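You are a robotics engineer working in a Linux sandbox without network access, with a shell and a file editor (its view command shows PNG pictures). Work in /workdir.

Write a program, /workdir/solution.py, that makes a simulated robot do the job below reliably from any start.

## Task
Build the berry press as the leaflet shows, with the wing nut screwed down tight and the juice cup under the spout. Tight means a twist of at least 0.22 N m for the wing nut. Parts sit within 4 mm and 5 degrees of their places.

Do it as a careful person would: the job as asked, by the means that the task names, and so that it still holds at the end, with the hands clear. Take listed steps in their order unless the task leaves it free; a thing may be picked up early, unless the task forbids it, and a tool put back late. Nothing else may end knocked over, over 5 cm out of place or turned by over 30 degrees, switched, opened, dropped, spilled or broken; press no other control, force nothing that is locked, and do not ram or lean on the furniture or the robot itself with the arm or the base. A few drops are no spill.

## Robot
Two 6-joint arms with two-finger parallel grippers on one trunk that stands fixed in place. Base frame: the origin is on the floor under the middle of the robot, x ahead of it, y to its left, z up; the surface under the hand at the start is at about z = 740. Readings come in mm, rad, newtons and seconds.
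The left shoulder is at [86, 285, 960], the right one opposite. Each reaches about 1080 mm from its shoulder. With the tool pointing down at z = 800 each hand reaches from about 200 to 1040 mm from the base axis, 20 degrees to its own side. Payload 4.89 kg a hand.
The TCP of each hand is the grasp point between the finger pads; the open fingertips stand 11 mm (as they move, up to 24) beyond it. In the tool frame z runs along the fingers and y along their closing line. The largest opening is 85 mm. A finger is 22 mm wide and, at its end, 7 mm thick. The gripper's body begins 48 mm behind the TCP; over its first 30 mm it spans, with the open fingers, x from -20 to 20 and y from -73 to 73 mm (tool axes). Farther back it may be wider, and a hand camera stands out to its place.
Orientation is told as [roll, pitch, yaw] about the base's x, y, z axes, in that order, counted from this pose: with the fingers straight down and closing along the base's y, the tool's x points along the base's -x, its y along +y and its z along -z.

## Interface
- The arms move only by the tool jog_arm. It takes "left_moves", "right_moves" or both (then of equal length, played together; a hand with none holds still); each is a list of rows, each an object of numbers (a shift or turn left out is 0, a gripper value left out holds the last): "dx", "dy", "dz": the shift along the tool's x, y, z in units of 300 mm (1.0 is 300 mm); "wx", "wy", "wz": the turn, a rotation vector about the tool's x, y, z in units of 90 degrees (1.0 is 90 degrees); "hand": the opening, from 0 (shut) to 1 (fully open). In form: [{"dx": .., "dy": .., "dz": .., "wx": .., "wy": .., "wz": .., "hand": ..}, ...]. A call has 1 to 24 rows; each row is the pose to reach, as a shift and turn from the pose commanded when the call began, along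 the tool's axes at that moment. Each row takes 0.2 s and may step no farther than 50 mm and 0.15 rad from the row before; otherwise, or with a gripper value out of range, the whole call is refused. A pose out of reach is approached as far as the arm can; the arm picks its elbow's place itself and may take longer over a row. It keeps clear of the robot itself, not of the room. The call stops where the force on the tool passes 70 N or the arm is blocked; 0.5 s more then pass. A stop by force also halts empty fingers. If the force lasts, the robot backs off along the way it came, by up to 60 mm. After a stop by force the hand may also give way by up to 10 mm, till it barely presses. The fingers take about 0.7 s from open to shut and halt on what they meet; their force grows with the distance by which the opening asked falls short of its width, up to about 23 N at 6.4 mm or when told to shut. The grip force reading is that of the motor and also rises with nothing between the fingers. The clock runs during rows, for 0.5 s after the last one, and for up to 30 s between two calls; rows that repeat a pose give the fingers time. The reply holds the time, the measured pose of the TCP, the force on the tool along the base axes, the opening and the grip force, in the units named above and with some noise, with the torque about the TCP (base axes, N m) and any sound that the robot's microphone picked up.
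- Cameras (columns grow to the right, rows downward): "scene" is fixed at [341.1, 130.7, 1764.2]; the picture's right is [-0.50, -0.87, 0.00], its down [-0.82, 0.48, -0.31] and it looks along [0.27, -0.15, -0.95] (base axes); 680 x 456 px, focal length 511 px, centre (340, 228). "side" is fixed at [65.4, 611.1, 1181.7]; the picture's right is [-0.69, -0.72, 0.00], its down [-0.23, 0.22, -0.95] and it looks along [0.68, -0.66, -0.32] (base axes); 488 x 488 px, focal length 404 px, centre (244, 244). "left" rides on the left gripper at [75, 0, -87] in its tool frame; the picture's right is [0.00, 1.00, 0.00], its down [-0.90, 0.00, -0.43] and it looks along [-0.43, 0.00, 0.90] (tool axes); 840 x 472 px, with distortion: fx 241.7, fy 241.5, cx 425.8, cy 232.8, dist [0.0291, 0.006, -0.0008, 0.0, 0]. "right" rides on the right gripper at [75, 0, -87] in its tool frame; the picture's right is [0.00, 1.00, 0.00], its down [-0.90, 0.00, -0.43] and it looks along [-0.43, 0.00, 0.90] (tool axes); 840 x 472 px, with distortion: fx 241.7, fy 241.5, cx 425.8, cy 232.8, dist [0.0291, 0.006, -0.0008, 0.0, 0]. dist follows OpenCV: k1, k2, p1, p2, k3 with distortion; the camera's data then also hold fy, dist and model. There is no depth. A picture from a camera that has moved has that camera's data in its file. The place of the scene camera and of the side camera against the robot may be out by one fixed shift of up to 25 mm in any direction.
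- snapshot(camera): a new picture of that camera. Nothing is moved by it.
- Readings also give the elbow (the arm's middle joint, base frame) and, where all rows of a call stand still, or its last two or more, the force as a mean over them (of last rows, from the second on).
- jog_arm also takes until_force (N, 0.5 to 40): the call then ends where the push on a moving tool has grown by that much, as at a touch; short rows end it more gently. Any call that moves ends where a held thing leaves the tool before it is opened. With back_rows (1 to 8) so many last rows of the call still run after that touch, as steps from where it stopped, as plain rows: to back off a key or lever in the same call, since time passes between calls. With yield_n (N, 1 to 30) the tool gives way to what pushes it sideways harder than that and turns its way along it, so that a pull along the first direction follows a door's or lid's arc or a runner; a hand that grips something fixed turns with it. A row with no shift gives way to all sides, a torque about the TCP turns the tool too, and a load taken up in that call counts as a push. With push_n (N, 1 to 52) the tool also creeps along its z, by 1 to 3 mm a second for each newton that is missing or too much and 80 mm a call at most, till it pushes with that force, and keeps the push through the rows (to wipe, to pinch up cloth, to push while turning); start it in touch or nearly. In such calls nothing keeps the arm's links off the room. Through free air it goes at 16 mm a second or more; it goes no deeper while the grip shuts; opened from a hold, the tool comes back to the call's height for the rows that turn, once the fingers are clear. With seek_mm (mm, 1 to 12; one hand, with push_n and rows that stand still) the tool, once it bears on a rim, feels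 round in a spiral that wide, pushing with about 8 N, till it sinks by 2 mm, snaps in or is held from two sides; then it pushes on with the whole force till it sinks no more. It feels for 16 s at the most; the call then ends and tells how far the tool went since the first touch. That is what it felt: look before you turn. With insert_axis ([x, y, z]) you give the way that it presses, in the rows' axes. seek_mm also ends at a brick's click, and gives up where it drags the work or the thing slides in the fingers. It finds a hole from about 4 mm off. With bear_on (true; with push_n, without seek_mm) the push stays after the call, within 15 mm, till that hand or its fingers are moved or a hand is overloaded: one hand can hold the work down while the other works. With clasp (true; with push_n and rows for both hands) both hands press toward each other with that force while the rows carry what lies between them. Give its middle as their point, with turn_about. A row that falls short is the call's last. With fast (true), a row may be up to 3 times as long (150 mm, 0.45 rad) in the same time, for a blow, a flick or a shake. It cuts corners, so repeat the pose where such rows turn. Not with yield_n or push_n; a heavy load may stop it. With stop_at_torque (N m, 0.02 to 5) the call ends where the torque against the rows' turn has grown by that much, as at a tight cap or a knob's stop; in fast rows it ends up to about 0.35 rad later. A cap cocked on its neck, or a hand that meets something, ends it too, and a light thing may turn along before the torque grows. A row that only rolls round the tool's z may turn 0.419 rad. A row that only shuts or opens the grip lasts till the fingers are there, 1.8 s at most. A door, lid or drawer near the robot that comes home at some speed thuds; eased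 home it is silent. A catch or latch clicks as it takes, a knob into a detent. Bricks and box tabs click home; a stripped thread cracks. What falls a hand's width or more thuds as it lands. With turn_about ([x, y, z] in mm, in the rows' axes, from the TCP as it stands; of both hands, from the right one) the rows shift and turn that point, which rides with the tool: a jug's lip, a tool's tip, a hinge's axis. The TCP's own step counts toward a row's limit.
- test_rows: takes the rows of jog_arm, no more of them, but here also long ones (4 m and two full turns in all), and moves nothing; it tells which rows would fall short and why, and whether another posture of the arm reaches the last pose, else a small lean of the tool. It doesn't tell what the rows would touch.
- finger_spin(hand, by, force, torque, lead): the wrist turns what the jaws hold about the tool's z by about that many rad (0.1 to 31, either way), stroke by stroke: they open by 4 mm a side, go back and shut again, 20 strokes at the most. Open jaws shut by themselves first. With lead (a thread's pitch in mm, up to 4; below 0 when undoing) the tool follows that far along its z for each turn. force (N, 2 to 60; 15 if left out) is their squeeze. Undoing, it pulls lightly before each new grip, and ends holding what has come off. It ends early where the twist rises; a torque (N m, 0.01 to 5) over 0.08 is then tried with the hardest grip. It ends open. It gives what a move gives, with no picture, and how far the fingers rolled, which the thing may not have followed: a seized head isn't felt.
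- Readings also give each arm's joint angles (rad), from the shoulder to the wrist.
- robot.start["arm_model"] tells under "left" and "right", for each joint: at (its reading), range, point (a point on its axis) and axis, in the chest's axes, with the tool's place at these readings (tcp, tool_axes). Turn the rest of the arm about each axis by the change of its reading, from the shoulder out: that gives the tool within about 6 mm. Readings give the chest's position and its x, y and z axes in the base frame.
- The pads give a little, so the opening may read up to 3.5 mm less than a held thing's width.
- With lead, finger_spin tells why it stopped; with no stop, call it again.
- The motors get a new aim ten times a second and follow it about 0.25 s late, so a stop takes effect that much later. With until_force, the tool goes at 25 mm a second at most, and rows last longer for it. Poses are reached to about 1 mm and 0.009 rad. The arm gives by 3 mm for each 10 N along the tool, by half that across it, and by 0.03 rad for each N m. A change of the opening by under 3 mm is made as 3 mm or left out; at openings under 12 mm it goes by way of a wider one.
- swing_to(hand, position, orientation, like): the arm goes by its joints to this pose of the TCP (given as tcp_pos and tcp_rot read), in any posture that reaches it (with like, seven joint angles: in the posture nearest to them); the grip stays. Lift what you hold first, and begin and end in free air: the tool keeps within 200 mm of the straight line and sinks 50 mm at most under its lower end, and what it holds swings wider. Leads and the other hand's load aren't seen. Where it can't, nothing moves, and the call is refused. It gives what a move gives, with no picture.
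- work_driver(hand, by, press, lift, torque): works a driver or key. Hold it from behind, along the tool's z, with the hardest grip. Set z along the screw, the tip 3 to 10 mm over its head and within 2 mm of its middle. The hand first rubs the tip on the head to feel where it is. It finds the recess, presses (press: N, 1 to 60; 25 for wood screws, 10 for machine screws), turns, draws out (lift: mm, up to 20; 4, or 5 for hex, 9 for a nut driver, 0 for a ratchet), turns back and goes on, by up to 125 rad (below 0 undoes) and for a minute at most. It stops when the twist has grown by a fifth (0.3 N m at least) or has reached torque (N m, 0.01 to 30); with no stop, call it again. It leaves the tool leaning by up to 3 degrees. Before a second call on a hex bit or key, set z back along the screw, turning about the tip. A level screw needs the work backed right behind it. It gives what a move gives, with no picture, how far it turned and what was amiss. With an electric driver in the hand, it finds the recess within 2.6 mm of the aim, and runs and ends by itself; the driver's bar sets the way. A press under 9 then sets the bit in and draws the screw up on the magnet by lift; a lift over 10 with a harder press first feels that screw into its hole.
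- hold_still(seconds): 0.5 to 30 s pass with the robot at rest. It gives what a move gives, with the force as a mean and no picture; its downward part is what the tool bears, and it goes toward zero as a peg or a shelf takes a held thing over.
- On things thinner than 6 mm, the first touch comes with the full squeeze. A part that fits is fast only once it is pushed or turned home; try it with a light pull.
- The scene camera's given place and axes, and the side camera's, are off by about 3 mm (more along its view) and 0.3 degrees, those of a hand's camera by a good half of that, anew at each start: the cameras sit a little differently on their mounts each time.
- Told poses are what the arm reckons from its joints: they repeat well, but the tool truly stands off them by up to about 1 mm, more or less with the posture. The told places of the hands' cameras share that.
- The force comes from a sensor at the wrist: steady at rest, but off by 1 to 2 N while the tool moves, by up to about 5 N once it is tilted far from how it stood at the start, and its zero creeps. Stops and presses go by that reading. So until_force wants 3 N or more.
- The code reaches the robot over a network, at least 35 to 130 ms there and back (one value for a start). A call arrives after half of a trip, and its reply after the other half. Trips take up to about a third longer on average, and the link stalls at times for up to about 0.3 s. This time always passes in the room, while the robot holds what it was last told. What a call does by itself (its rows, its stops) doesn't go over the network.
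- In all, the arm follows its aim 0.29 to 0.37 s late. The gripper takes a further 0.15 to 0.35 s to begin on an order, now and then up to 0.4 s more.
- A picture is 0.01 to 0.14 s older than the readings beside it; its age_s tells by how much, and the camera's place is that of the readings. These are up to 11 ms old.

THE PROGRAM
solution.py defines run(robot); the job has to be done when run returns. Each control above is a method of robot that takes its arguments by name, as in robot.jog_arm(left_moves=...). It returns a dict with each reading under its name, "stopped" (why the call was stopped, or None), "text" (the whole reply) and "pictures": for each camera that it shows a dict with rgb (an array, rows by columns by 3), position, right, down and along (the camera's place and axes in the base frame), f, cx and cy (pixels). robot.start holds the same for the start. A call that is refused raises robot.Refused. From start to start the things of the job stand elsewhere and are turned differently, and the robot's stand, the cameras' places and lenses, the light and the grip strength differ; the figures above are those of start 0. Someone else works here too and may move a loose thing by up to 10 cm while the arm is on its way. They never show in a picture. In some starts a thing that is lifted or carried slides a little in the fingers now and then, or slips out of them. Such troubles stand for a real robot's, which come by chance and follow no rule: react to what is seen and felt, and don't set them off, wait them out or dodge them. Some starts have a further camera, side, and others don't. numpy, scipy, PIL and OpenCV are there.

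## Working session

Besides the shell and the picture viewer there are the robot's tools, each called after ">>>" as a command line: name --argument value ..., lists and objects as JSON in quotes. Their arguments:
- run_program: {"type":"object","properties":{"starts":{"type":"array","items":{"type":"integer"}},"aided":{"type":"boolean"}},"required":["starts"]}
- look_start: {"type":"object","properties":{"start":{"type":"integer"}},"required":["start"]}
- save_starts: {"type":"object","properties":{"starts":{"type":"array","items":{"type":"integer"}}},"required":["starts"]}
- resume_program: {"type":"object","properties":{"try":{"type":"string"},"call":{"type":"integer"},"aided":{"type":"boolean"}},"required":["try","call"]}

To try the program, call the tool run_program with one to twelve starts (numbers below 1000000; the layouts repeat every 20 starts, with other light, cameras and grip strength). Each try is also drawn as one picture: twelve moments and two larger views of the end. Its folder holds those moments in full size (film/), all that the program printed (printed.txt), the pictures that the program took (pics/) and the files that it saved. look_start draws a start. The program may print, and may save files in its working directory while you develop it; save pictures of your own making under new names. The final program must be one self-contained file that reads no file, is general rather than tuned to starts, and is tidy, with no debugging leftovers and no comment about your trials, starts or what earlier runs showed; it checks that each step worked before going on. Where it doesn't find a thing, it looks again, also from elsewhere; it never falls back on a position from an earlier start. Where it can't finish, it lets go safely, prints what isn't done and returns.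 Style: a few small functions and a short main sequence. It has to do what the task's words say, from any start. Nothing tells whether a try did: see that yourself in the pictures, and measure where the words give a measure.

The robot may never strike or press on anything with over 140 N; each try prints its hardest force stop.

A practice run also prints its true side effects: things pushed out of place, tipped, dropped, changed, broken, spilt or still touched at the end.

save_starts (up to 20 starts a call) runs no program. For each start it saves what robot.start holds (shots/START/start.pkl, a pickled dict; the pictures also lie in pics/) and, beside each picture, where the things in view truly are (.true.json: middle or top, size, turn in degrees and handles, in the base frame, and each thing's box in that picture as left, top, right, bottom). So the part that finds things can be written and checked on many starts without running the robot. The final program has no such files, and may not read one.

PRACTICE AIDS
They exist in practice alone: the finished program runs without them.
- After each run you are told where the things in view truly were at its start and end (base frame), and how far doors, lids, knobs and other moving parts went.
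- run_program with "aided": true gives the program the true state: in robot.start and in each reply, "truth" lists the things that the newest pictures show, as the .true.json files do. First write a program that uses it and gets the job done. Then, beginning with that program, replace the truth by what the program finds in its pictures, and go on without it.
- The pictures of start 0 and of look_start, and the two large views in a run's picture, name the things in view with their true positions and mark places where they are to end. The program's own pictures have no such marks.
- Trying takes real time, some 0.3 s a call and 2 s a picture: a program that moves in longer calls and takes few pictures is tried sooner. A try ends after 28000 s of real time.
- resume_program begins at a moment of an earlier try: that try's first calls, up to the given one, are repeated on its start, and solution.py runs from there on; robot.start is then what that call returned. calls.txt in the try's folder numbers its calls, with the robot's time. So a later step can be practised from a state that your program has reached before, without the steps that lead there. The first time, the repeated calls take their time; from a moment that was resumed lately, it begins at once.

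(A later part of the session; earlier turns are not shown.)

```bash
cd /workdir; cat src/a_head.py src/b_find.py
```

```text
"""Builds the berry press: board, staves, hoop, spacers, washer, wing nut and cup.

Things are found by fitting their outlines to the edges in the hand cameras' pictures.
Lengths are in mm and angles in rad. A pose is a 4x4 matrix in the base frame; a thing's
origin is the middle of its underside, and the x axis of the press runs along its spout.
"""
from collections import namedtuple
from itertools import combinations, product

import cv2
import numpy as np
from numpy.linalg import inv, norm
from scipy.spatial import ConvexHull
from scipy.spatial.transform import Rotation

TABLE, TRAY = 740.0, 752.0
UP = np.array([0.0, 0.0, 1.0])

# rings: (radius, height) of the round edges seen from above; foot: radius of the underside;
# width: what the jaws close on; clear: how far above the underside the fingertips stay.
Kind = namedtuple("Kind", "name radius height rings foot width clear")
BOARD = Kind("pressing board", 49, 34, ((21.2, 34), (6.7, 34), (48.5, 13.8)), 48.8, 44, 18)
HOOP = Kind("hoop", 68, 19, ((67.5, 18.7), (54.9, 18.7)), 67.6, 13, 7)
SPACER = Kind("spacer", 24, 28, ((23.6, 28), (8.9, 28), (6.9, 25.8)), 24.0, 47, 5)
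WASHER = Kind("washer", 19, 10, ((18.5, 9.7), (8.1, 9.7)), 19.2, 37, 1.5)
NUT = Kind("wing nut", 36, 29, ((12.5, 20), (8.0, 20)), 13.0, 25, 3)
CUP = Kind("cup", 28, 42, ((27.1, 42.4), (24.4, 42.4)), 25.5, 53, 14)
KINDS = (BOARD, HOOP, SPACER, WASHER, NUT, CUP)
PLANK = Kind("stave", 11, 110, (), 5, 10, 0)

# The press, with heights above the table.
FLOOR, ROD_TOP, STAVE_TOP, TONGUE = 84, 236, 172, 5
POCKET_RADIUS, CUP_DISTANCE = 55.8, 136.3
STAVE = np.array([22.0, 10.0, 110.0])
SOCKETS = [(x, y) for y in (-67.5, -22.5, 22.5, 67.5) for x in (-75, 0, 75)]
SEAT_HOOP, SEAT_NUT = 156, 212

CLEAR = 1030  # height of the TCP at which the fingers pass over the finished press
LOW = 808  # height at which a carried part passes over the other loose ones
LOWEST = 933  # height of the TCP at which the palm still clears the rod
PITCHES = (0, 0.14, 0.28, 0.42)  # leaning the hand back adds reach
TIGHT = 0.32  # N m
BACK = 50  # how far the hand stands off before it closes in on a fallen part
HIDDEN = 9999  # a cover of this height hides everything
ATTEMPTS = 8


class Trouble(Exception):
    """A step went wrong in a way that another attempt may mend."""


def attempt(step, *arguments):
    """The step's result; None, with a word on why, if it runs into trouble."""
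    try:
        return step(*arguments)
    except Trouble as trouble:
        print(f"Trouble: {trouble}")
        return None


# ---------------------------------------------------------------- geometry

def frame(at=(0, 0, 0), turn=(0, 0, 0)):
    pose = np.eye(4)
    pose[:3, :3], pose[:3, 3] = Rotation.from_rotvec(turn).as_matrix(), at
    return pose


def upright(at, yaw=0.0):
    return frame(at, yaw * UP)


def apply(pose, points):
    return np.asarray(points, float) @ pose[:3, :3].T + pose[:3, 3]


def shifted(pose, by):
    return frame(by) @ pose


def nudged(pose, step):
    """The pose shifted by step[:3] and turned about its own origin by step[3:]."""
    return frame(pose[:3, 3] + step[:3], step[3:]) @ shifted(pose, -pose[:3, 3])


def yaw_of(pose):
    return np.arctan2(pose[1, 0], pose[0, 0])


def tilt_of(pose):
    """The level rotation vector that takes the vertical into the pose's z axis."""
    axis = np.cross(UP, pose[:3, 2])
    return axis * np.arctan2(norm(axis), pose[2, 2]) / max(norm(axis), 1e-9)


def angle_of(pose):
    return Rotation.from_matrix(pose[:3, :3]).magnitude()


def apart(a, b):
    return norm(a[:2, 3] - b[:2, 3])


def wrap(angle, period=2 * np.pi):
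    return (angle + period / 2) % period - period / 2


# ---------------------------------------------------------------- outlines
# An outline is an (n, 2, 3) array of short strokes along a thing's edges. A shape is a
# function that gives the outline seen from an eye, both in the thing's own frame.

def arc(radius, z, count, middle=0.0, half=np.pi):
    angle = middle + half * (2 * (np.arange(count) + 0.5) / count - 1)[:, None] + [0, 0.01]
    return np.stack([radius * np.cos(angle), radius * np.sin(angle), np.full_like(angle, z)], -1)


def line(a, b, count):
    along = ((np.arange(count) + 1) / (count + 1))[:, None] + [0, 0.01]
    return np.array(a) + along[..., None] * np.subtract(b, a)


def rectangle(x, y, z, x_count, y_count):
    return np.vstack([line((-x, s * y, z), (x, s * y, z), x_count) for s in (-1, 1)]
                     + [line((s * x, -y, z), (s * x, y, z), y_count) for s in (-1, 1)])


def cylinder(radius, low, high, taper=0):
    return np.vstack([arc(radius - taper, low, 20)[:, 0], arc(radius, high, 20)[:, 0]])


def hoop_pieces(z):
    return [np.vstack([arc(r, z + rise, 3, k * np.pi / 6, 0.42)[:, 0] for r in (54, 69) for rise in (0, HOOP.height)])
            for k in range(12)]


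def box(size):
    return np.array(list(product((-0.5, 0.5), (-0.5, 0.5), (0, 1)))) * size


def ring_outline(kind):
    return np.vstack([arc(radius, z, int(14 + radius / 2)) for radius, z in kind.rings])


def top_shape(kind):
    outline = ring_outline(kind)
    return lambda eye: outline


def wing_outline(eye_x):
    ridge = [line((13, y, 18.5), (30, y, 28), 4) for y in (-2.8, 2.8)]
    ridge += [line((30, y, 28), (36, y, 24), 1) for y in (-2.8, 2.8)]
    end = 10 if eye_x > 36 else 24
    return np.vstack(ridge + [line((35.7, -3, end), (35.7, 3, end), 2)])


def part_shape(kind):
    def shape(eye):
        parts = [ring_outline(kind)]
        spread = np.hypot(*eye[:2])
        if spread > kind.foot + 0.2 * eye[2]:
            half = 0.75 * np.arccos(kind.foot / spread)
            parts.append(arc(kind.foot, 0.3, 10, np.arctan2(eye[1], eye[0]), half))
        if kind is NUT:
            parts += [wing_outline(-eye[0]) * (-1, 1, 1), wing_outline(eye[0])]
        return np.vstack(parts)
    return shape


def press_shape(eye):
    sector = np.vstack([rectangle(5.1, 11.05, FLOOR, 2, 3) + [POCKET_RADIUS, 0, 0],
                        line((69.6, -18.6, FLOOR), (69.6, 18.6, FLOOR), 5)])
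    parts = [apply(upright((0, 0, 0), k * np.pi / 6), sector) for k in range(12)]
    parts += [arc(radius, 75.4, 60, np.pi, np.pi - 0.3) for radius in (91.9, 94.8)]
    parts += [line((100, y, 4.6), (136, y, 4.6), 8) for y in (-34.2, 34.2)]
    return np.vstack(parts + [arc(34.2, 4.6, 24, 0, np.pi / 2) + [136, 0, 0]])


def stave_top():
    return rectangle(10.5, 4.6, STAVE[2] - 0.3, 4, 2)


def stave_shape(eye):
    corners = [(x, y) for x in (-11, 11) for y in (-5, 5) if eye[0] * x > x * x or eye[1] * y > y * y]
    return np.vstack([stave_top()] + [line((x, y, 80), (x, y, 108), 3) for x, y in corners])


def rack_shape(sockets):
    outline = np.vstack([rectangle(110, 92.4, 0, 30, 30)] + [stave_top() + [x, y, 0] for x, y in sockets])
    return lambda eye: outline


# ---------------------------------------------------------------- pictures

def fingertip(width):
    """How far the fingertips stand beyond the TCP at this opening."""
    return np.sqrt(57.15 ** 2 - (width / 2 - 5.2) ** 2) - 32.4


def sample(image, pixels):
    flat = np.clip(pixels, -9, 2000).astype(np.float32).reshape(-1, pixels.shape[-2], 2)
    values = cv2.remap(image, flat, None, cv2.INTER_LINEAR, borderMode=cv2.BORDER_REPLICATE)
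    return values.reshape(pixels.shape[:-1] + image.shape[2:])


def edge_field(image, grain):
    """Two channels: the cosine and sine of twice the edges' direction, faded where they are faint."""
    gx, gy = (cv2.Sobel(image, cv2.CV_32F, *order, scale=1 / 8) for order in ((1, 0), (0, 1)))
    xx, yy, xy = (gx * gx).sum(2), (gy * gy).sum(2), (gx * gy).sum(2)
    return np.dstack([yy - xx, -2 * xy]) / (xx + yy + np.float32(grain ** 2))[..., None]


def doubled(strokes):
    angle = 2 * np.arctan2(*np.moveaxis(strokes[..., 1, :2] - strokes[..., 0, :2], -1, 0)[::-1])
    return np.stack([np.cos(angle), np.sin(angle)], -1)


class View:
    """A hand camera's picture, with a map of what is hidden in it."""

    def __init__(self, picture, arm):
        self.arm, self.lens, self.tool = arm, picture, arm.pose
        self.image = cv2.GaussianBlur(np.sqrt(picture["rgb"].astype(np.float32) / 255), (0, 0), 0.6)
        self.grain = max(0.015, 2.5 * np.median(norm(np.diff(self.image, axis=0), axis=2)))
        self.field = edge_field(self.image, self.grain)
        axes = np.array([picture["right"], picture["down"], picture["along"]]).T
        self.told = frame(picture["position"], Rotation.from_matrix(axes).as_rotvec())
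        self.cover = np.zeros(self.image.shape[:2], np.float32)
        self.cover[:3] = self.cover[375:] = self.cover[:, :3] = self.cover[:, -3:] = HIDDEN
        tip = np.array([0, arm.width / 2, -fingertip(arm.width)])
        finger = [(x, y, z) for x in (-12, 12) for y, z in ((-0.5, -1), (8, -1), (15, 22), (15, 40), (-0.5, 40))]
        links = [(8, 3, 42), (8, 29, 49), (-11, 0, 38), (40, 75, 70), (40, 0, 70)]
        for corners, side in product((finger, links), (-1, 1)):
            self.hide(apply(arm.pose, (tip + corners) * (1, side, 1)), HIDDEN)

    @property
    def camera(self):
        return self.told @ self.arm.mount

    def project(self, points):
        local = apply(inv(self.camera), points)
        x, y = np.moveaxis(local[..., :2] / np.maximum(local[..., 2:], 1), -1, 0)
        k1, k2, p1, p2, k3 = self.lens["dist"]
        r = x * x + y * y
        gain = 1 + r * (k1 + r * (k2 + r * k3))
        u = x * gain + 2 * p1 * x * y + p2 * (r + 2 * x * x)
        v = y * gain + 2 * p2 * x * y + p1 * (r + 2 * y * y)
        return np.stack([self.lens["f"] * u + self.lens["cx"], self.lens["fy"] * v + self.lens["cy"]], -1)

    def hide(self, corners, below=None):
        """Marks a convex body as hiding what lies lower than it."""
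        mask = np.zeros(self.cover.shape, np.uint8)
        hull = cv2.convexHull(np.clip(self.project(corners), -3000, 3000).round().astype(np.int32))
        cv2.fillConvexPoly(mask, hull, 1)
        below = corners[:, 2].min() + 1 if below is None else below
        self.cover = np.maximum(self.cover, cv2.dilate(mask, None) * np.float32(below))

    def sees(self, points):
        return sample(self.cover, self.project(points)) < points[..., 2]

    def outline(self, shape, pose):
        """The strokes of the shape that are in sight, in its own frame, and their share of all."""
        strokes = shape(apply(inv(pose), self.camera[:3, 3]))
        seen = self.sees(apply(pose, strokes[:, 0]))
        return strokes[seen], seen.mean()

    def contrast(self, strokes):
        """From -1 to 1: how well the picture's edges run along each stroke."""
        pixels = self.project(strokes)
        return (sample(self.field, pixels[..., 0, :]) * doubled(pixels)).sum(-1)

    def colour(self, points):
        return np.median(sample(self.image, self.project(points)), 0) ** 2

    def hue(self, points):
        colours = sample(self.image, self.project(points)) + 0.01
        return colours / colours.sum(-1, keepdims=True)

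    def edges(self, strokes, reach):
        """The strongest edge across each stroke: its pixel, its normal and whether there is one."""
        start, end = np.moveaxis(self.project(strokes), 1, 0)
        normal = (end - start)[:, ::-1] * [-1, 1] / norm(end - start, axis=1)[:, None]
        offsets = np.arange(-reach - 1, reach + 1.1, 0.25)
        profile = sample(self.image, start[:, None] + offsets[:, None] * normal[:, None])
        slope, offsets = norm(profile[:, 6:] - profile[:, :-6], axis=2) / 1.5, offsets[3:-3]
        peak = (slope[:, 1:-1] >= slope[:, :-2]) & (slope[:, 1:-1] > slope[:, 2:])
        rank = peak * slope[:, 1:-1] * np.exp(-(offsets[1:-1] / reach) ** 2)
        best, rows = rank.argmax(1) + 1, np.arange(len(strokes))
        before, top, after = (slope[rows, best + k] for k in (-1, 0, 1))
        offset = offsets[best] + 0.25 * np.clip((before - after) / (2 * (before - 2 * top + after) - 1e-9), -1, 1)
        return start + offset[:, None] * normal, normal, (rank.max(1) > 0) & (top > 0.7 * self.grain)


class Plan:
    """A view redrawn as seen from straight above, for sliding outlines over an area."""
    STEP, BORDER = 1.4, 106

    def __init__(self, view, middle=None, span=(220, 260)):
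        self.view, self.fields = view, {}
        middle = apply(view.tool, (-15, 0, 0)) if middle is None else middle
        self.x, self.y = (m + self.STEP * np.arange(-int(s / self.STEP) - self.BORDER, int(s / self.STEP) + self.BORDER)
                          for m, s in zip(middle, span))

    def field(self, z):
        if z not in self.fields:
            x, y = np.meshgrid(self.x[::4], self.y[::4])
            coarse = self.view.project(np.dstack([x, y, np.full_like(x, z)])).clip(-99, 2000).astype(np.float32)
            pixels = cv2.warpAffine(coarse, np.diag([4.0, 4, 1])[:2], (len(self.x), len(self.y)))
            field = edge_field(sample(self.view.image, pixels), 1.5 * self.view.grain)
            self.fields[z] = cv2.split(field * (sample(self.view.cover, pixels) < z)[..., None])
        return self.fields[z]

    def search(self, shape, poses, count):
        """The poses, each slid level to where the shape matches best: so many places, best first."""
        b, scores = self.BORDER, []
        eye = self.view.camera[:3, 3] - (self.x.mean(), self.y.mean(), 0)
        for pose in poses:
            strokes = apply(pose, shape(apply(inv(pose), eye)))
            score = np.zeros((len(self.y) - 2 * b, len(self.x) - 2 * b), np.float32)
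            directions = doubled((strokes - eye) / (eye[2] - strokes[..., 2:])) / len(strokes)
            for (x, y, z), weights in zip(strokes[:, 0], directions):
                column, row = b + round(x / self.STEP), b + round(y / self.STEP)
                window = np.s_[row:row + score.shape[0], column:column + score.shape[1]]
                for channel, weight in zip(self.field(2 * round(z / 2)), weights):
                    cv2.scaleAdd(channel[window], weight, score, score)
            scores.append(score)
        best = np.max(scores, 0)
        rows, columns = np.nonzero((best == cv2.dilate(best, np.ones((15, 15)))) & (best > 0.15))
        peaks = sorted(zip(rows, columns), key=lambda peak: -best[peak])[:count]
        return [shifted(poses[np.argmax([score[r, c] for score in scores])], (self.x[b + c], self.y[b + r], 0))
                for r, c in peaks]


# ---------------------------------------------------------------- fitting
# How far a fit may be expected to move a pose: x, y, z and the turns about them.
FLAT = (20, 20, 0, 0, 0, 0.3)
LOOSE = (20, 20, 6, 0.2, 0.2, 0.3)
MOUNT = (2, 2, 2, 0.004, 0.004, 0.004)


def fit(views, shape, pose, spread=FLAT, reaches=(3, 2, 1.5, 1.2), calibrate=False):
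    """Draws the shape onto the views' edges; with calibrate, the camera's mount is fitted as well."""
    arm = views[0].arm
    mount, scale = arm.mount, np.r_[spread, np.multiply(MOUNT, calibrate)]
    free = np.flatnonzero(scale)
    state = np.zeros(12)
    for reach in reaches:
        found = []
        for view in views:
            strokes = view.outline(shape, nudged(pose, state[:6]))[0]
            if len(strokes):
                pixels, normals, real = view.edges(apply(nudged(pose, state[:6]), strokes), reach)
                found.append((view, strokes[real, 0], pixels[real], normals[real]))

        def errors(trial):
            now, arm.mount = nudged(pose, trial[:6]), nudged(mount, trial[6:])
            return np.concatenate([[]] + [((view.project(apply(now, points)) - pixels) * normals).sum(1)
                                          for view, points, pixels, normals in found])

        for _ in range(3):
            miss = errors(state)
            slopes = np.array([errors(state + 1e-4 * scale * np.eye(12)[k]) - miss for k in free]) / 1e-4
            weighted = slopes / (1 + (miss / (0.3 * reach)) ** 2) / (0.5 * reach) ** 2
            pull = weighted @ miss + state[free] / scale[free]
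            state[free] -= scale[free] * np.linalg.solve(weighted @ slopes.T + np.eye(len(free)), pull)
        arm.mount = nudged(mount, state[6:])
    return nudged(pose, state[:6])


def quality(view, shape, pose, least=0.35):
    """The mean contrast along the shape's outline; 0 if too little of it is in sight."""
    strokes, share = view.outline(shape, pose)
    return view.contrast(apply(pose, strokes)).mean() if share >= least else 0.0


def slide(view, shape, pose, span, axes=np.eye(3)[:2]):
    """The pose shifted along two axes, by up to span, to where the outline matches best."""
    strokes = view.outline(shape, pose)[0]
    if not len(strokes):
        return pose
    shifts = np.array(list(product(np.linspace(-span, span, 17), repeat=2))) @ axes
    scores = view.contrast(apply(pose, strokes) + shifts[:, None, None]).mean(1)
    return shifted(pose, shifts[scores.argmax()])


def spin(view, shape, pose, angles):
    """The pose turned about its z axis by that angle at which the outline matches best."""
    return max((pose @ upright((0, 0, 0), a) for a in angles), key=lambda p: quality(view, shape, p, 0.1))


# ---------------------------------------------------------------- finding things

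def best_fit(view, shape, poses, least):
    """The pose at which the shape matches best, or None if none matches well enough."""
    best = max(poses, key=lambda pose: quality(view, shape, pose, 0.1), default=None)
    return best if best is not None and quality(view, shape, best, 0.1) > least else None


def find_press(view, hide):
    """The pose of the press, or None; hide marks in the view what the press covers of itself."""
    rim = np.vstack([arc(radius, z, 50) for radius, z in ((94.8, 75.4), (91.9, 75.4), (70.6, FLOOR))])
    cover = view.cover
    for guess in Plan(view).search(lambda eye: rim, [frame((0, 0, TABLE))], 3):
        view.cover = cover
        hide(view, guess)
        guess = spin(view, press_shape, fit([view], lambda eye: rim, guess), np.arange(0, 2 * np.pi, 0.03))
        pose = best_fit(view, press_shape, [fit([view], press_shape, guess)], 0.5)
        if pose is not None:
            return pose
    return None


def find_rack(view, sockets):
    shape = rack_shape(sockets)
    turns = [upright((0, 0, TRAY), yaw) for yaw in np.arange(-np.pi / 2, np.pi / 2, 0.035)]
    guesses = Plan(view, span=(150, 150)).search(shape, turns, 3)
    return best_fit(view, shape, [fit([view], shape, guess) for guess in guesses], 0.45)


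def resting_poses(kind):
    """The ways a part may stand: flat on the table or the tray, or tipped over the tray's edge or another part."""
    tips = [(TABLE, np.arcsin((TRAY - TABLE) / (run * max(kind.foot, 18))), 8) for run in (1.25, 1.9)]
    tips += [(TRAY - 3, tilt, 12) for tilt in (0.2, 0.33, 0.46) if kind.radius > 40]
    return [frame((0, 0, TABLE)), frame((0, 0, TRAY))] + [
        frame((0, 0, z + kind.foot * np.sin(tilt)), tilt * np.array([np.cos(way), np.sin(way), 0]))
        for z, tilt, count in tips for way in np.arange(count) * 2 * np.pi / count]


def settle(views, kind, pose):
    """Fits a loose part, as standing flat unless it is clearly tipped."""
    shape = part_shape(kind)
    if kind is NUT:
        pose = spin(views[-1], shape, pose, np.arange(0, np.pi, 0.08))
    spin_free = (1, 1, 1, 1, 1, kind is NUT)
    tipped = fit(views, shape, pose, np.multiply(LOOSE, spin_free))
    top = apply(tipped, (0, 0, kind.rings[0][1]))
    sight = top - views[-1].camera[:3, 3]
    options = [(tipped, -0.03 if norm(tilt_of(tipped)) > 4 / kind.radius else -0.15)]
    for z in (TABLE, TRAY):
        at = top + sight * (z + kind.rings[0][1] - top[2]) / sight[2]
        options.append((fit(views, shape, upright((*at[:2], z), yaw_of(tipped)), np.multiply(FLAT, spin_free)), 0))
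    return max(options, key=lambda option: option[1] + np.mean([quality(v, shape, option[0]) for v in views]))[0]


def likeness(view, kind, pose):
    """How much the picture at this pose looks like the part, by outline and colour; about 0.85 if it is there."""
    (outer, z), (inner, _) = kind.rings[:2]
    red, green, blue = view.colour(apply(pose, arc((outer + inner) / 2, z, 24)[:, 0]))
    score = quality(view, part_shape(kind), pose)
    if kind is NUT:
        ground = view.colour(apply(pose, arc(24, 0, 24)[:, 0]))[1]
        return score + 0.26 * (green < 0.65 * ground) - 0.3 * (red > 1.3 * green + 0.02)
    if kind is BOARD:  # a spacer looks like its hub, but has no disc of dark wood round it
        disc = view.colour(apply(pose, arc(35, 14, 24)[:, 0]))
        score += 0.16 * (disc[0] / disc[1] > max(1.45, 0.9 * red / green))
    if kind in (BOARD, SPACER):
        return score - 0.3 * (red < 1.25 * blue or red > 2.2 * green)
    return score - 0.3 * (red > 1.65 * blue)


def find_parts(view):
    """The loose parts in a view, as (kind, pose); of overlapping finds the large or the better one counts."""
    plan, finds, parts = Plan(view), [], []
    for kind in KINDS:
        for guess in plan.search(top_shape(kind), resting_poses(kind), 6 if kind is SPACER else 3):
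            pose = settle([view], kind, guess)
            finds.append((likeness(view, kind, pose), kind, pose))
    for score, kind, pose in sorted(finds, key=lambda find: -find[0] - (find[1].radius > 40)):
        if score > 0.7 and all(apart(pose, at) > 0.8 * (kind.foot + other.foot) for other, at in parts):
            parts.append((kind, pose))
    return parts


def find_again(views, kind, pose):
    """Fits a part anew where it was seen before; the last of the views is the new one."""
    guesses = Plan(views[-1], pose[:2, 3], (20, 20)).search(top_shape(kind), resting_poses(kind), 1)
    poses = [settle(views, kind, guess) for guess in [pose] + guesses]
    shape = part_shape(kind)
    pose = max(poses, key=lambda p: np.mean([quality(view, shape, p) for view in views]) - 0.2 * (apart(p, pose) > 5))
    if quality(views[-1], shape, pose, 0.2) < 0.42:
        raise Trouble(f"the {kind.name} is no longer where it was seen")
    return pose


def see_stave(view, pose, span, least):
    """Fits an upright stave near this pose; None if there is none."""
    pose = fit([view], stave_shape, slide(view, stave_shape, pose, span), (2, 2, 0, 0, 0, 0.03), (2, 1.5, 1.2))
    red, green, _ = view.colour(apply(pose, rectangle(7, 2, STAVE[2], 4, 2)[:, 0]))
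    return best_fit(view, stave_shape, [pose], least) if green < red < 2.2 * green else None


def see_held_stave(view, pose):
    """How a stave has slid or swung between the pads, by the edges of its two ends."""
    pads = frame((0, 0, STAVE[2] - 8))
    ends = [line((x, -5, z), (x, 5, z), 3) for x, z in ((-11, 0.2), (-10.8, 109.8), (10.8, 109.8))]
    face = [line((-11, -5, z), (-11, 5, z), 1) for z in (5, 9, 13)]
    strokes = apply(inv(pads), np.vstack(ends + face))
    slips = product(np.arange(-2.5, 2.6, 0.5), range(-14, 7), np.arange(-0.13, 0.131, 0.005))
    trials = np.array([(x, 0, z, 0, swing, 0) for x, z, swing in slips])
    moved = strokes + trials[:, None, None, :3] + np.cross(trials[:, None, None, 3:], strokes)
    contrast = view.contrast(apply(pose @ pads, moved))
    scores = contrast[:, :9].mean(1) - 0.3 * contrast[:, 9:].max(1).clip(0)
    wood = view.hue(apply(pose, line((-11, 0, 35), (-11, 0, 75), 5)[:, 0])).mean(0)
    scores -= 3 * norm(view.hue(apply(pose @ pads, moved[:, 9:, 0])) - wood, axis=2).clip(0.03, 0.13).mean(1)
    best = trials[np.argmax(scores - abs(trials) @ (0.03, 0, 0.004, 0, 1, 0) - 0.15 * (trials[:, 2] != 0))]
    foot = apply(inv(pads), np.vstack(ends[:1] + [line((-11, y, 0), (-11, y, 60), 4) for y in (-4.9, 4.9)]))
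    guess = pose @ pads @ frame(best[:3], best[3:])
    return fit([view], lambda eye: foot, guess, (0, 0, 0, 0.01, 0.01, 0), (1.5, 1.2)) @ inv(pads)
```

```bash
cd /workdir; cat src/b_stray.py src/c_arm.py
```

```text
# ---------------------------------------------------------------- finding fallen parts
# A fallen part's origin is its middle.

def stave_edges():
    """Strokes along the twelve edges of a stave, the long ones first, and for each the faces that meet there."""
    strokes, faces = [], []
    for signs in sorted(product((-1, 0, 1), repeat=3), key=lambda signs: abs(signs[2])):
        if signs.count(0) == 1:
            along, count = np.equal(signs, 0), 7 if signs[2] == 0 else 1 + (signs[0] == 0)
            strokes.append(line((signs - 1.1 * along) * STAVE / 2, (signs + 1.1 * along) * STAVE / 2, count))
            faces += [signs] * count
    return np.vstack(strokes), np.array(faces)


EDGES, FACES = stave_edges()


def on_silhouette(eye):
    return (eye[..., None, :] * FACES > STAVE / 2).sum(-1) == 1


def fallen_shape(kind):
    """The shape of a part seen from any side."""
    if kind is PLANK:
        return lambda eye: EDGES[on_silhouette(eye)]
    (radius, top), (bore, _) = kind.rings[:2]
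    wing = [(13, 0, 3), (29, 0, 8), (35.6, 0, 13), (35.6, 0, 24), (29.5, 0, 28), (13, 0, 19)]
    wing = np.vstack([line(a, b, int(norm(np.subtract(a, b)) / 3)) for a, b in zip(wing, wing[1:])])

    def shape(eye):
        x, y, z = eye + kind.height / 2 * UP
        way, half = np.arctan2(y, x), np.arccos(radius / max(np.hypot(x, y), radius))
        parts = [arc(kind.foot, 0, 18) if z < 0 else arc(kind.foot, 0, 10, way, half),
                 arc(radius, top, 18) if z > top else arc(radius, top, 10, way, half)]
        if kind is NUT:
            parts += [wing * (side, 1, 1) for side in (-1, 1)]
        else:
            flank = line((kind.foot, 0, 0), (radius, 0, top), int(top / 3))
            parts += [apply(upright((0, 0, 0), way + side * half), flank) for side in (-1, 1)]
        if kind is CUP:
            parts.append(arc(radius, 36, 12, way, 0.8 * half))
        return np.vstack(parts) - kind.height / 2 * UP
    return shape


def wooden(view, points):
    red, green, blue = np.moveaxis(sample(view.image, view.project(points)) ** 2, -1, 0)
    return (red > 1.12 * green) & (red < 2.6 * green) & (red > 1.6 * blue)


def stave_scores(views, poses):
    """How much each pose looks like a stave: edges on both sides and at the ends, and wood within."""
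    turns, middles = poses[:, :3, :3].transpose(0, 2, 1), poses[:, None, :3, 3]
    strokes = (EDGES.reshape(-1, 3) @ turns + middles).reshape(len(poses), -1, 2, 3)
    spine = np.linspace(-46, 46, 7)[:, None] * UP @ turns + middles
    weights = np.where(FACES[:, 2], 3, 1)
    score, count = 0, 0
    for view in views:
        rim = on_silhouette((turns @ (view.camera[:3, 3] - middles).transpose(0, 2, 1))[..., 0])
        contrast, seen = view.contrast(strokes), view.sees(strokes[:, :, 0])
        both = np.where(rim, contrast * seen, 1)[:, :28].reshape(-1, 4, 7).min(1)
        sides = (seen | ~rim)[:, :28].reshape(-1, 4, 7).all(1) & rim[:, :28].any(1)[:, None]
        bare = view.sees(spine) & ~wooden(view, spine)
        score += contrast * seen * rim @ weights + 2 * (both * sides).sum(1) - 5 * bare.sum(1)
        count += seen * rim @ weights + 2 * sides.sum(1) + 4
    sunk, edgewise = (TABLE - 2 - strokes[..., 2].min((1, 2))).clip(0), abs(poses[:, 2, 0] * poses[:, 2, 1])
    return score / count - 0.05 * sunk - 0.15 * edgewise


def bars_in(view, middle):
    """Short wooden bars in a view: for each, the ray to its middle and the normal of its plane of sight."""
    sides = np.vstack([line((-25, y, 0), (25, y, 0), 8) for y in (-0.5, 0.5)])
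    poses = [upright((0, 0, TABLE + 90), yaw) @ np.diag([1, width, 1, 1])
             for yaw in np.arange(0, np.pi, 0.1) for width in (8, 10, 12.5, 15, 17.5, 20, 23, 27)]
    bars = Plan(view, middle, (230, 290)).search(lambda eye: sides, poses, 300)
    bars = [bar for bar in bars if wooden(view, apply(bar, [(x, 0, 0) for x in (-15, 0, 15)])).all()][:40]
    rays = np.array([bar[:3, 3] - view.camera[:3, 3] for bar in bars]).reshape(-1, 3)
    normals = np.cross(rays, np.array([bar[:3, 0] for bar in bars]).reshape(-1, 3))
    return [(ray / norm(ray), normal / norm(normal)) for ray, normal in zip(rays, normals)]


def crossings(a, bars_a, b, bars_b):
    """The poses of staves that would show as a bar in both of two views."""
    base = b.camera[:3, 3] - a.camera[:3, 3]
    for (ray, normal), (other_ray, other_normal) in product(bars_a, bars_b):
        axis = np.cross(normal, other_normal)
        reach = ray * (base @ other_normal) / (ray @ other_normal + 1e-9)
        at = a.camera[:3, 3] + reach
        if norm(axis) > 0.2 and TABLE < at[2] < TABLE + 170 and norm(np.cross(reach - base, other_ray)) < 35:
            axis /= norm(axis)
            pose = frame(at)
            pose[:3, :3] = np.array([normal, np.cross(axis, normal), axis]).T
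            yield pose


def fit_fallen(views, kind, pose, spread):
    """Fits a fallen part, but for its roll about its own axis, which outlines tell badly."""
    for _ in range(2):
        fitted = fit(views, fallen_shape(kind), pose, spread)
        pose = fitted @ upright((0, 0, 0), -yaw_of(inv(pose) @ fitted) * (kind is not NUT))
    return pose


def climb(views, pose, random):
    """Improves a stave's pose by ever smaller random steps."""
    for size in np.geomspace(1, 0.15, 10):
        steps = size * random.normal(size=(150, 6)) * (2.5, 2.5, 16, 0.07, 0.07, 0.5) * (random.random((150, 6)) < 0.5)
        moves = np.tile(np.eye(4), (len(steps), 1, 1))
        moves[:, :3, :3], moves[:, :3, 3] = Rotation.from_rotvec(steps[:, 3:]).as_matrix(), steps[:, :3]
        pose = pose @ moves[stave_scores(views, pose @ moves).argmax()]
    rolled = [pose @ upright((0, 0, 0), roll) for roll in np.arctan2(pose[2, 1], pose[2, 0]) + np.arange(6) * np.pi / 6]
    poses = np.array([fit_fallen(views, PLANK, guess, (3, 3, 3, 0.1, 0.1, 0.1)) for guess in [pose] + rolled])
    return poses[stave_scores(views, poses).argmax()]


def find_fallen(views, middle):
    """Likely poses of a stave that lies, leans or stands anywhere near this place."""
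    bars = [(view, bars_in(view, middle)) for view in views]
    trials = np.array([upright(along * UP, k * np.pi / 6) for along in (-30, 0, 30) for k in range(-2, 4)])
    axes = [pose for a, b in combinations(bars, 2) for pose in crossings(*a, *b)]
    finds = []
    for first in range(0, len(axes), 100):
        poses = (np.array(axes[first:first + 100])[:, None] @ trials).reshape(-1, 4, 4)
        finds += zip(stave_scores(views, poses), poses)
    guesses = []
    for _, pose in sorted(finds, key=lambda find: -find[0])[:2000]:
        if all(norm((pose - other)[:3, 3]) > 25 or abs(pose[:3, 2] @ other[:3, 2]) < 0.95 for other in guesses):
            guesses = (guesses + [pose])[:16]
    random = np.random.default_rng(0)
    poses = [climb(views, pose, random) for pose in guesses]
    return [pose @ frame(turn=(np.pi * (pose[2, 2] < 0), 0, 0)) for pose in poses]


def lying(at, yaw):
    """A pose whose x and z axes lie level."""
    return upright(at, yaw) @ frame(turn=(np.pi / 2, 0, 0))


def lying_score(views, kind, pose):
    """How much the views look like a round part on its side, by outline and colour."""
    skin = np.vstack([arc(kind.foot, share * kind.height, 5, np.pi / 2, 0.7)[:, 0] for share in (-0.3, -0.1, 0.1)])
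    red, green, blue = np.mean([view.colour(apply(pose, skin)) for view in views], 0)
    if kind is SPACER:
        wrong = not 1.25 * blue < red < 2.4 * green
    else:
        wrong = red > 1.6 * blue or (kind is NUT) != (green < 0.2)
    return np.mean([quality(view, fallen_shape(kind), pose, 0.5) for view in views]) - 0.3 * wrong


def find_lying(view, kind):
    """Likely poses of a round part on its side."""
    shape, poses = fallen_shape(kind), []
    turns = [lying((0, 0, z + kind.foot), yaw) for z in (TABLE, TRAY) for yaw in np.arange(0, 2 * np.pi, np.pi / 18)]
    for x, y in product((-85, 55), (-170, 0, 170)):
        for guess in Plan(view, apply(view.tool, (x, y, 0)), (75, 90)).search(shape, turns, 3):
            poses.append(fit([view], shape, guess, (20, 20, 1, 0.1, 0.1, 0.3)))
    return poses
# ---------------------------------------------------------------- the arms

class Arm:
    """One arm. Its pose is the TCP's, with z up the wrist and x away from the camera."""
    STRETCH = 811

    def __init__(self, robot, name):
        self.robot, self.name, self.side = robot, name, 1 if name == "left" else -1
        self.base = np.add(robot.start["chest position"], robot.start["arm_model"][name]["point"][0])
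        self.mount = np.eye(4)  # the camera's true pose against its told one
        self.load = np.eye(4)  # the held thing's pose in the hand
        self.origin = None  # the hand's pose where that thing can be put back; None when it is empty
        self.parted = np.eye(4)  # a thing's pose as it last left the fingers
        self.read(robot.start)

    def read(self, reply):
        turn = Rotation.from_euler("xyz", reply[f"{self.name}_tcp_rot"])
        self.pose = frame(reply[f"{self.name}_tcp_pos"], turn.as_rotvec())
        self.width, self.twist = reply[f"{self.name}_grip_width"], reply[f"{self.name}_ft_torque"][2]
        self.weight = -reply[f"{self.name}_wrist_force"][2]

    def look(self):
        return View(self.robot.snapshot(camera=self.name)["pictures"][self.name], self)

    def bearing(self, pose):
        return np.arctan2(pose[1, 3] - self.base[1], pose[0, 3] - self.base[0])

    def wrist(self, pose):
        """The joints of the wrist at this pose, from the hand to the forearm."""
        outer = apply(pose, (0, 0, 242)) - self.base
        swing = np.arctan2(outer[1], outer[0]) + self.side * np.arcsin(134 / norm(outer[:2]))
        across = np.array([-np.sin(swing), np.cos(swing), 0])
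        link = np.cross(across, pose[:3, 2])
        inner = outer - 100 * link / norm(link)
        return self.base + [outer, inner, inner - across * (inner @ across)]

    def stretch(self, pose):
        return norm(self.wrist(pose)[-1] - self.base)

    def reaches(self, pose, twist=2.1):
        """Tells whether the arm gets to this pose with the hand turned by less than twist, and short of its stop."""
        outer, inner, forearm = self.wrist(pose)
        return (norm(forearm - self.base) < self.STRETCH - 5 and abs(wrap(yaw_of(pose) - self.bearing(pose))) < twist
                and pose[:3, 0] @ (outer - inner) > 100 * np.cos(2.95))

    def leaned(self, pose):
        """The pose, leaned toward the shoulder about the load's origin as far as the reach asks."""
        axis = np.cross(pose[:3, 3] - self.base, UP)
        for angle in np.arange(0, 0.9, 0.01):
            lean = nudged(pose @ self.load, np.r_[0, 0, 0, angle * axis / norm(axis)]) @ inv(self.load)
            if self.stretch(lean) < self.STRETCH:
                return lean
        raise Trouble(f"the way leads out of the {self.name} arm's reach")

    def jog(self, steps, opening=None, **options):
        """Plays shifts and turns in the hand's frame as rows; tells why it was stopped, if it was."""
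        scale = np.array([-300, 300, -300, -np.pi / 2, np.pi / 2, -np.pi / 2])
        grip = {} if opening is None else {"hand": opening / 85}
        rows = [dict(zip(("dx", "dy", "dz", "wx", "wy", "wz"), (step / scale).tolist()), **grip) for step in steps]
        try:
            reply = self.robot.jog_arm(**{f"{self.name}_moves": rows}, **options)
        except self.robot.Refused as refusal:
            raise Trouble(f"a move was refused: {refusal}")
        self.read(reply)
        if self.origin is not None and (self.width < 5 or "left the tool" in (reply["stopped"] or "")):
            self.parted, self.load, self.origin = self.held, np.eye(4), None
            raise Trouble("the part slipped out of the fingers")
        return reply["stopped"]

    def follow(self, poses, opening=None, **options):
        for first in range(0, len(poses), 20):
            steps = [inv(self.pose) @ pose for pose in poses[first:first + 20]]
            steps = [np.r_[step[:3, 3], Rotation.from_matrix(step[:3, :3]).as_rotvec()] for step in steps]
            stopped = self.jog(steps + steps[-1:], opening, **options)
            if stopped:
                return stopped
        return None

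    def coordinates(self, pose):
        """Place, tilt and yaw; the yaw is counted so that it never runs through the wrist's stop."""
        yaw, bearing = yaw_of(frame(turn=-tilt_of(pose)) @ pose), self.bearing(pose)
        return np.r_[pose[:3, 3], tilt_of(pose), bearing + wrap(yaw - bearing)]

    def path(self, goals, pace, ease=0):
        """Poses on the straight ways from goal to goal, at most pace apart, and closer at both ends."""
        knots = np.array([self.coordinates(pose) for pose in [self.pose] + goals])

        def along(share):
            point = np.array([np.interp(share, range(len(knots)), column) for column in knots.T])
            return self.leaned(frame(point[:3], point[3:6]) @ upright((0, 0, 0), point[6]))

        shares = np.linspace(0, len(goals), 12 * len(goals) + 1)
        poses = [self.pose] + [along(share) for share in shares[1:]]
        hops = [inv(a) @ b for a, b in zip(poses, poses[1:])]
        rows = np.cumsum([0] + [max(norm(hop[:3, 3]) / pace, angle_of(hop) / 0.125, 1e-6) for hop in hops])
        count = int(np.ceil(rows[-1])) + (ease if rows[-1] > 0.3 else 0)
        speed = np.minimum(np.minimum(np.arange(count), np.arange(count)[::-1]) + 0.5, max(ease, 0.5))
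        return [along(share) for share in np.interp(np.cumsum(speed) / speed.sum() * rows[-1], rows, shares)]

    def move(self, *goals, opening=None, within=3.0):
        """Moves through free air, gently with a load, and corrects what the load's origin is then off by."""
        poses = self.path(list(goals), 45 if self.origin is None else 26, 2)
        stopped = self.follow(poses, opening)
        for _ in range(3):
            miss = (poses[-1] @ self.load - self.pose @ self.load)[:3, 3]
            if stopped or norm(miss) > 25:
                raise Trouble(f"the {self.name} arm did not get where it was sent: {stopped}")
            if norm(miss) < within:
                return
            stopped = self.follow([shifted(self.pose, miss)])

    def feel(self, goal, force, pace=5):
        """Moves slowly, and stops at a touch of this force; tells whether it touched."""
        return bool(self.follow(self.path([goal], pace), until_force=force))

    def rise(self, z):
        if z > self.pose[2, 3] + 3:
            self.move(shifted(self.pose, (z - self.pose[2, 3]) * UP))

    def back_off(self):
        self.move(self.pose @ frame((0, 0, BACK)))

    def grip(self, opening):
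        self.jog([np.zeros(6)], opening)

    def take(self, pose, width):
        """Shuts the jaws on the thing at this pose."""
        self.grip(0)
        if abs(self.width - width) > 4:
            self.grip(min(width + 16, 85))
            raise Trouble(f"the jaws closed to {self.width} mm instead of {width} mm")
        self.load, self.origin = inv(self.pose) @ pose, self.pose

    def release(self, opening):
        self.parted, self.load, self.origin = self.held, np.eye(4), None
        self.grip(opening)

    @property
    def held(self):
        return self.pose @ self.load

    def holding(self, at, yaw, load=None):
        """The hand's pose, headed along yaw, that has the load stand upright at this place."""
        hand = inv(self.load if load is None else load)
        return upright(at, yaw - yaw_of(hand)) @ hand
```

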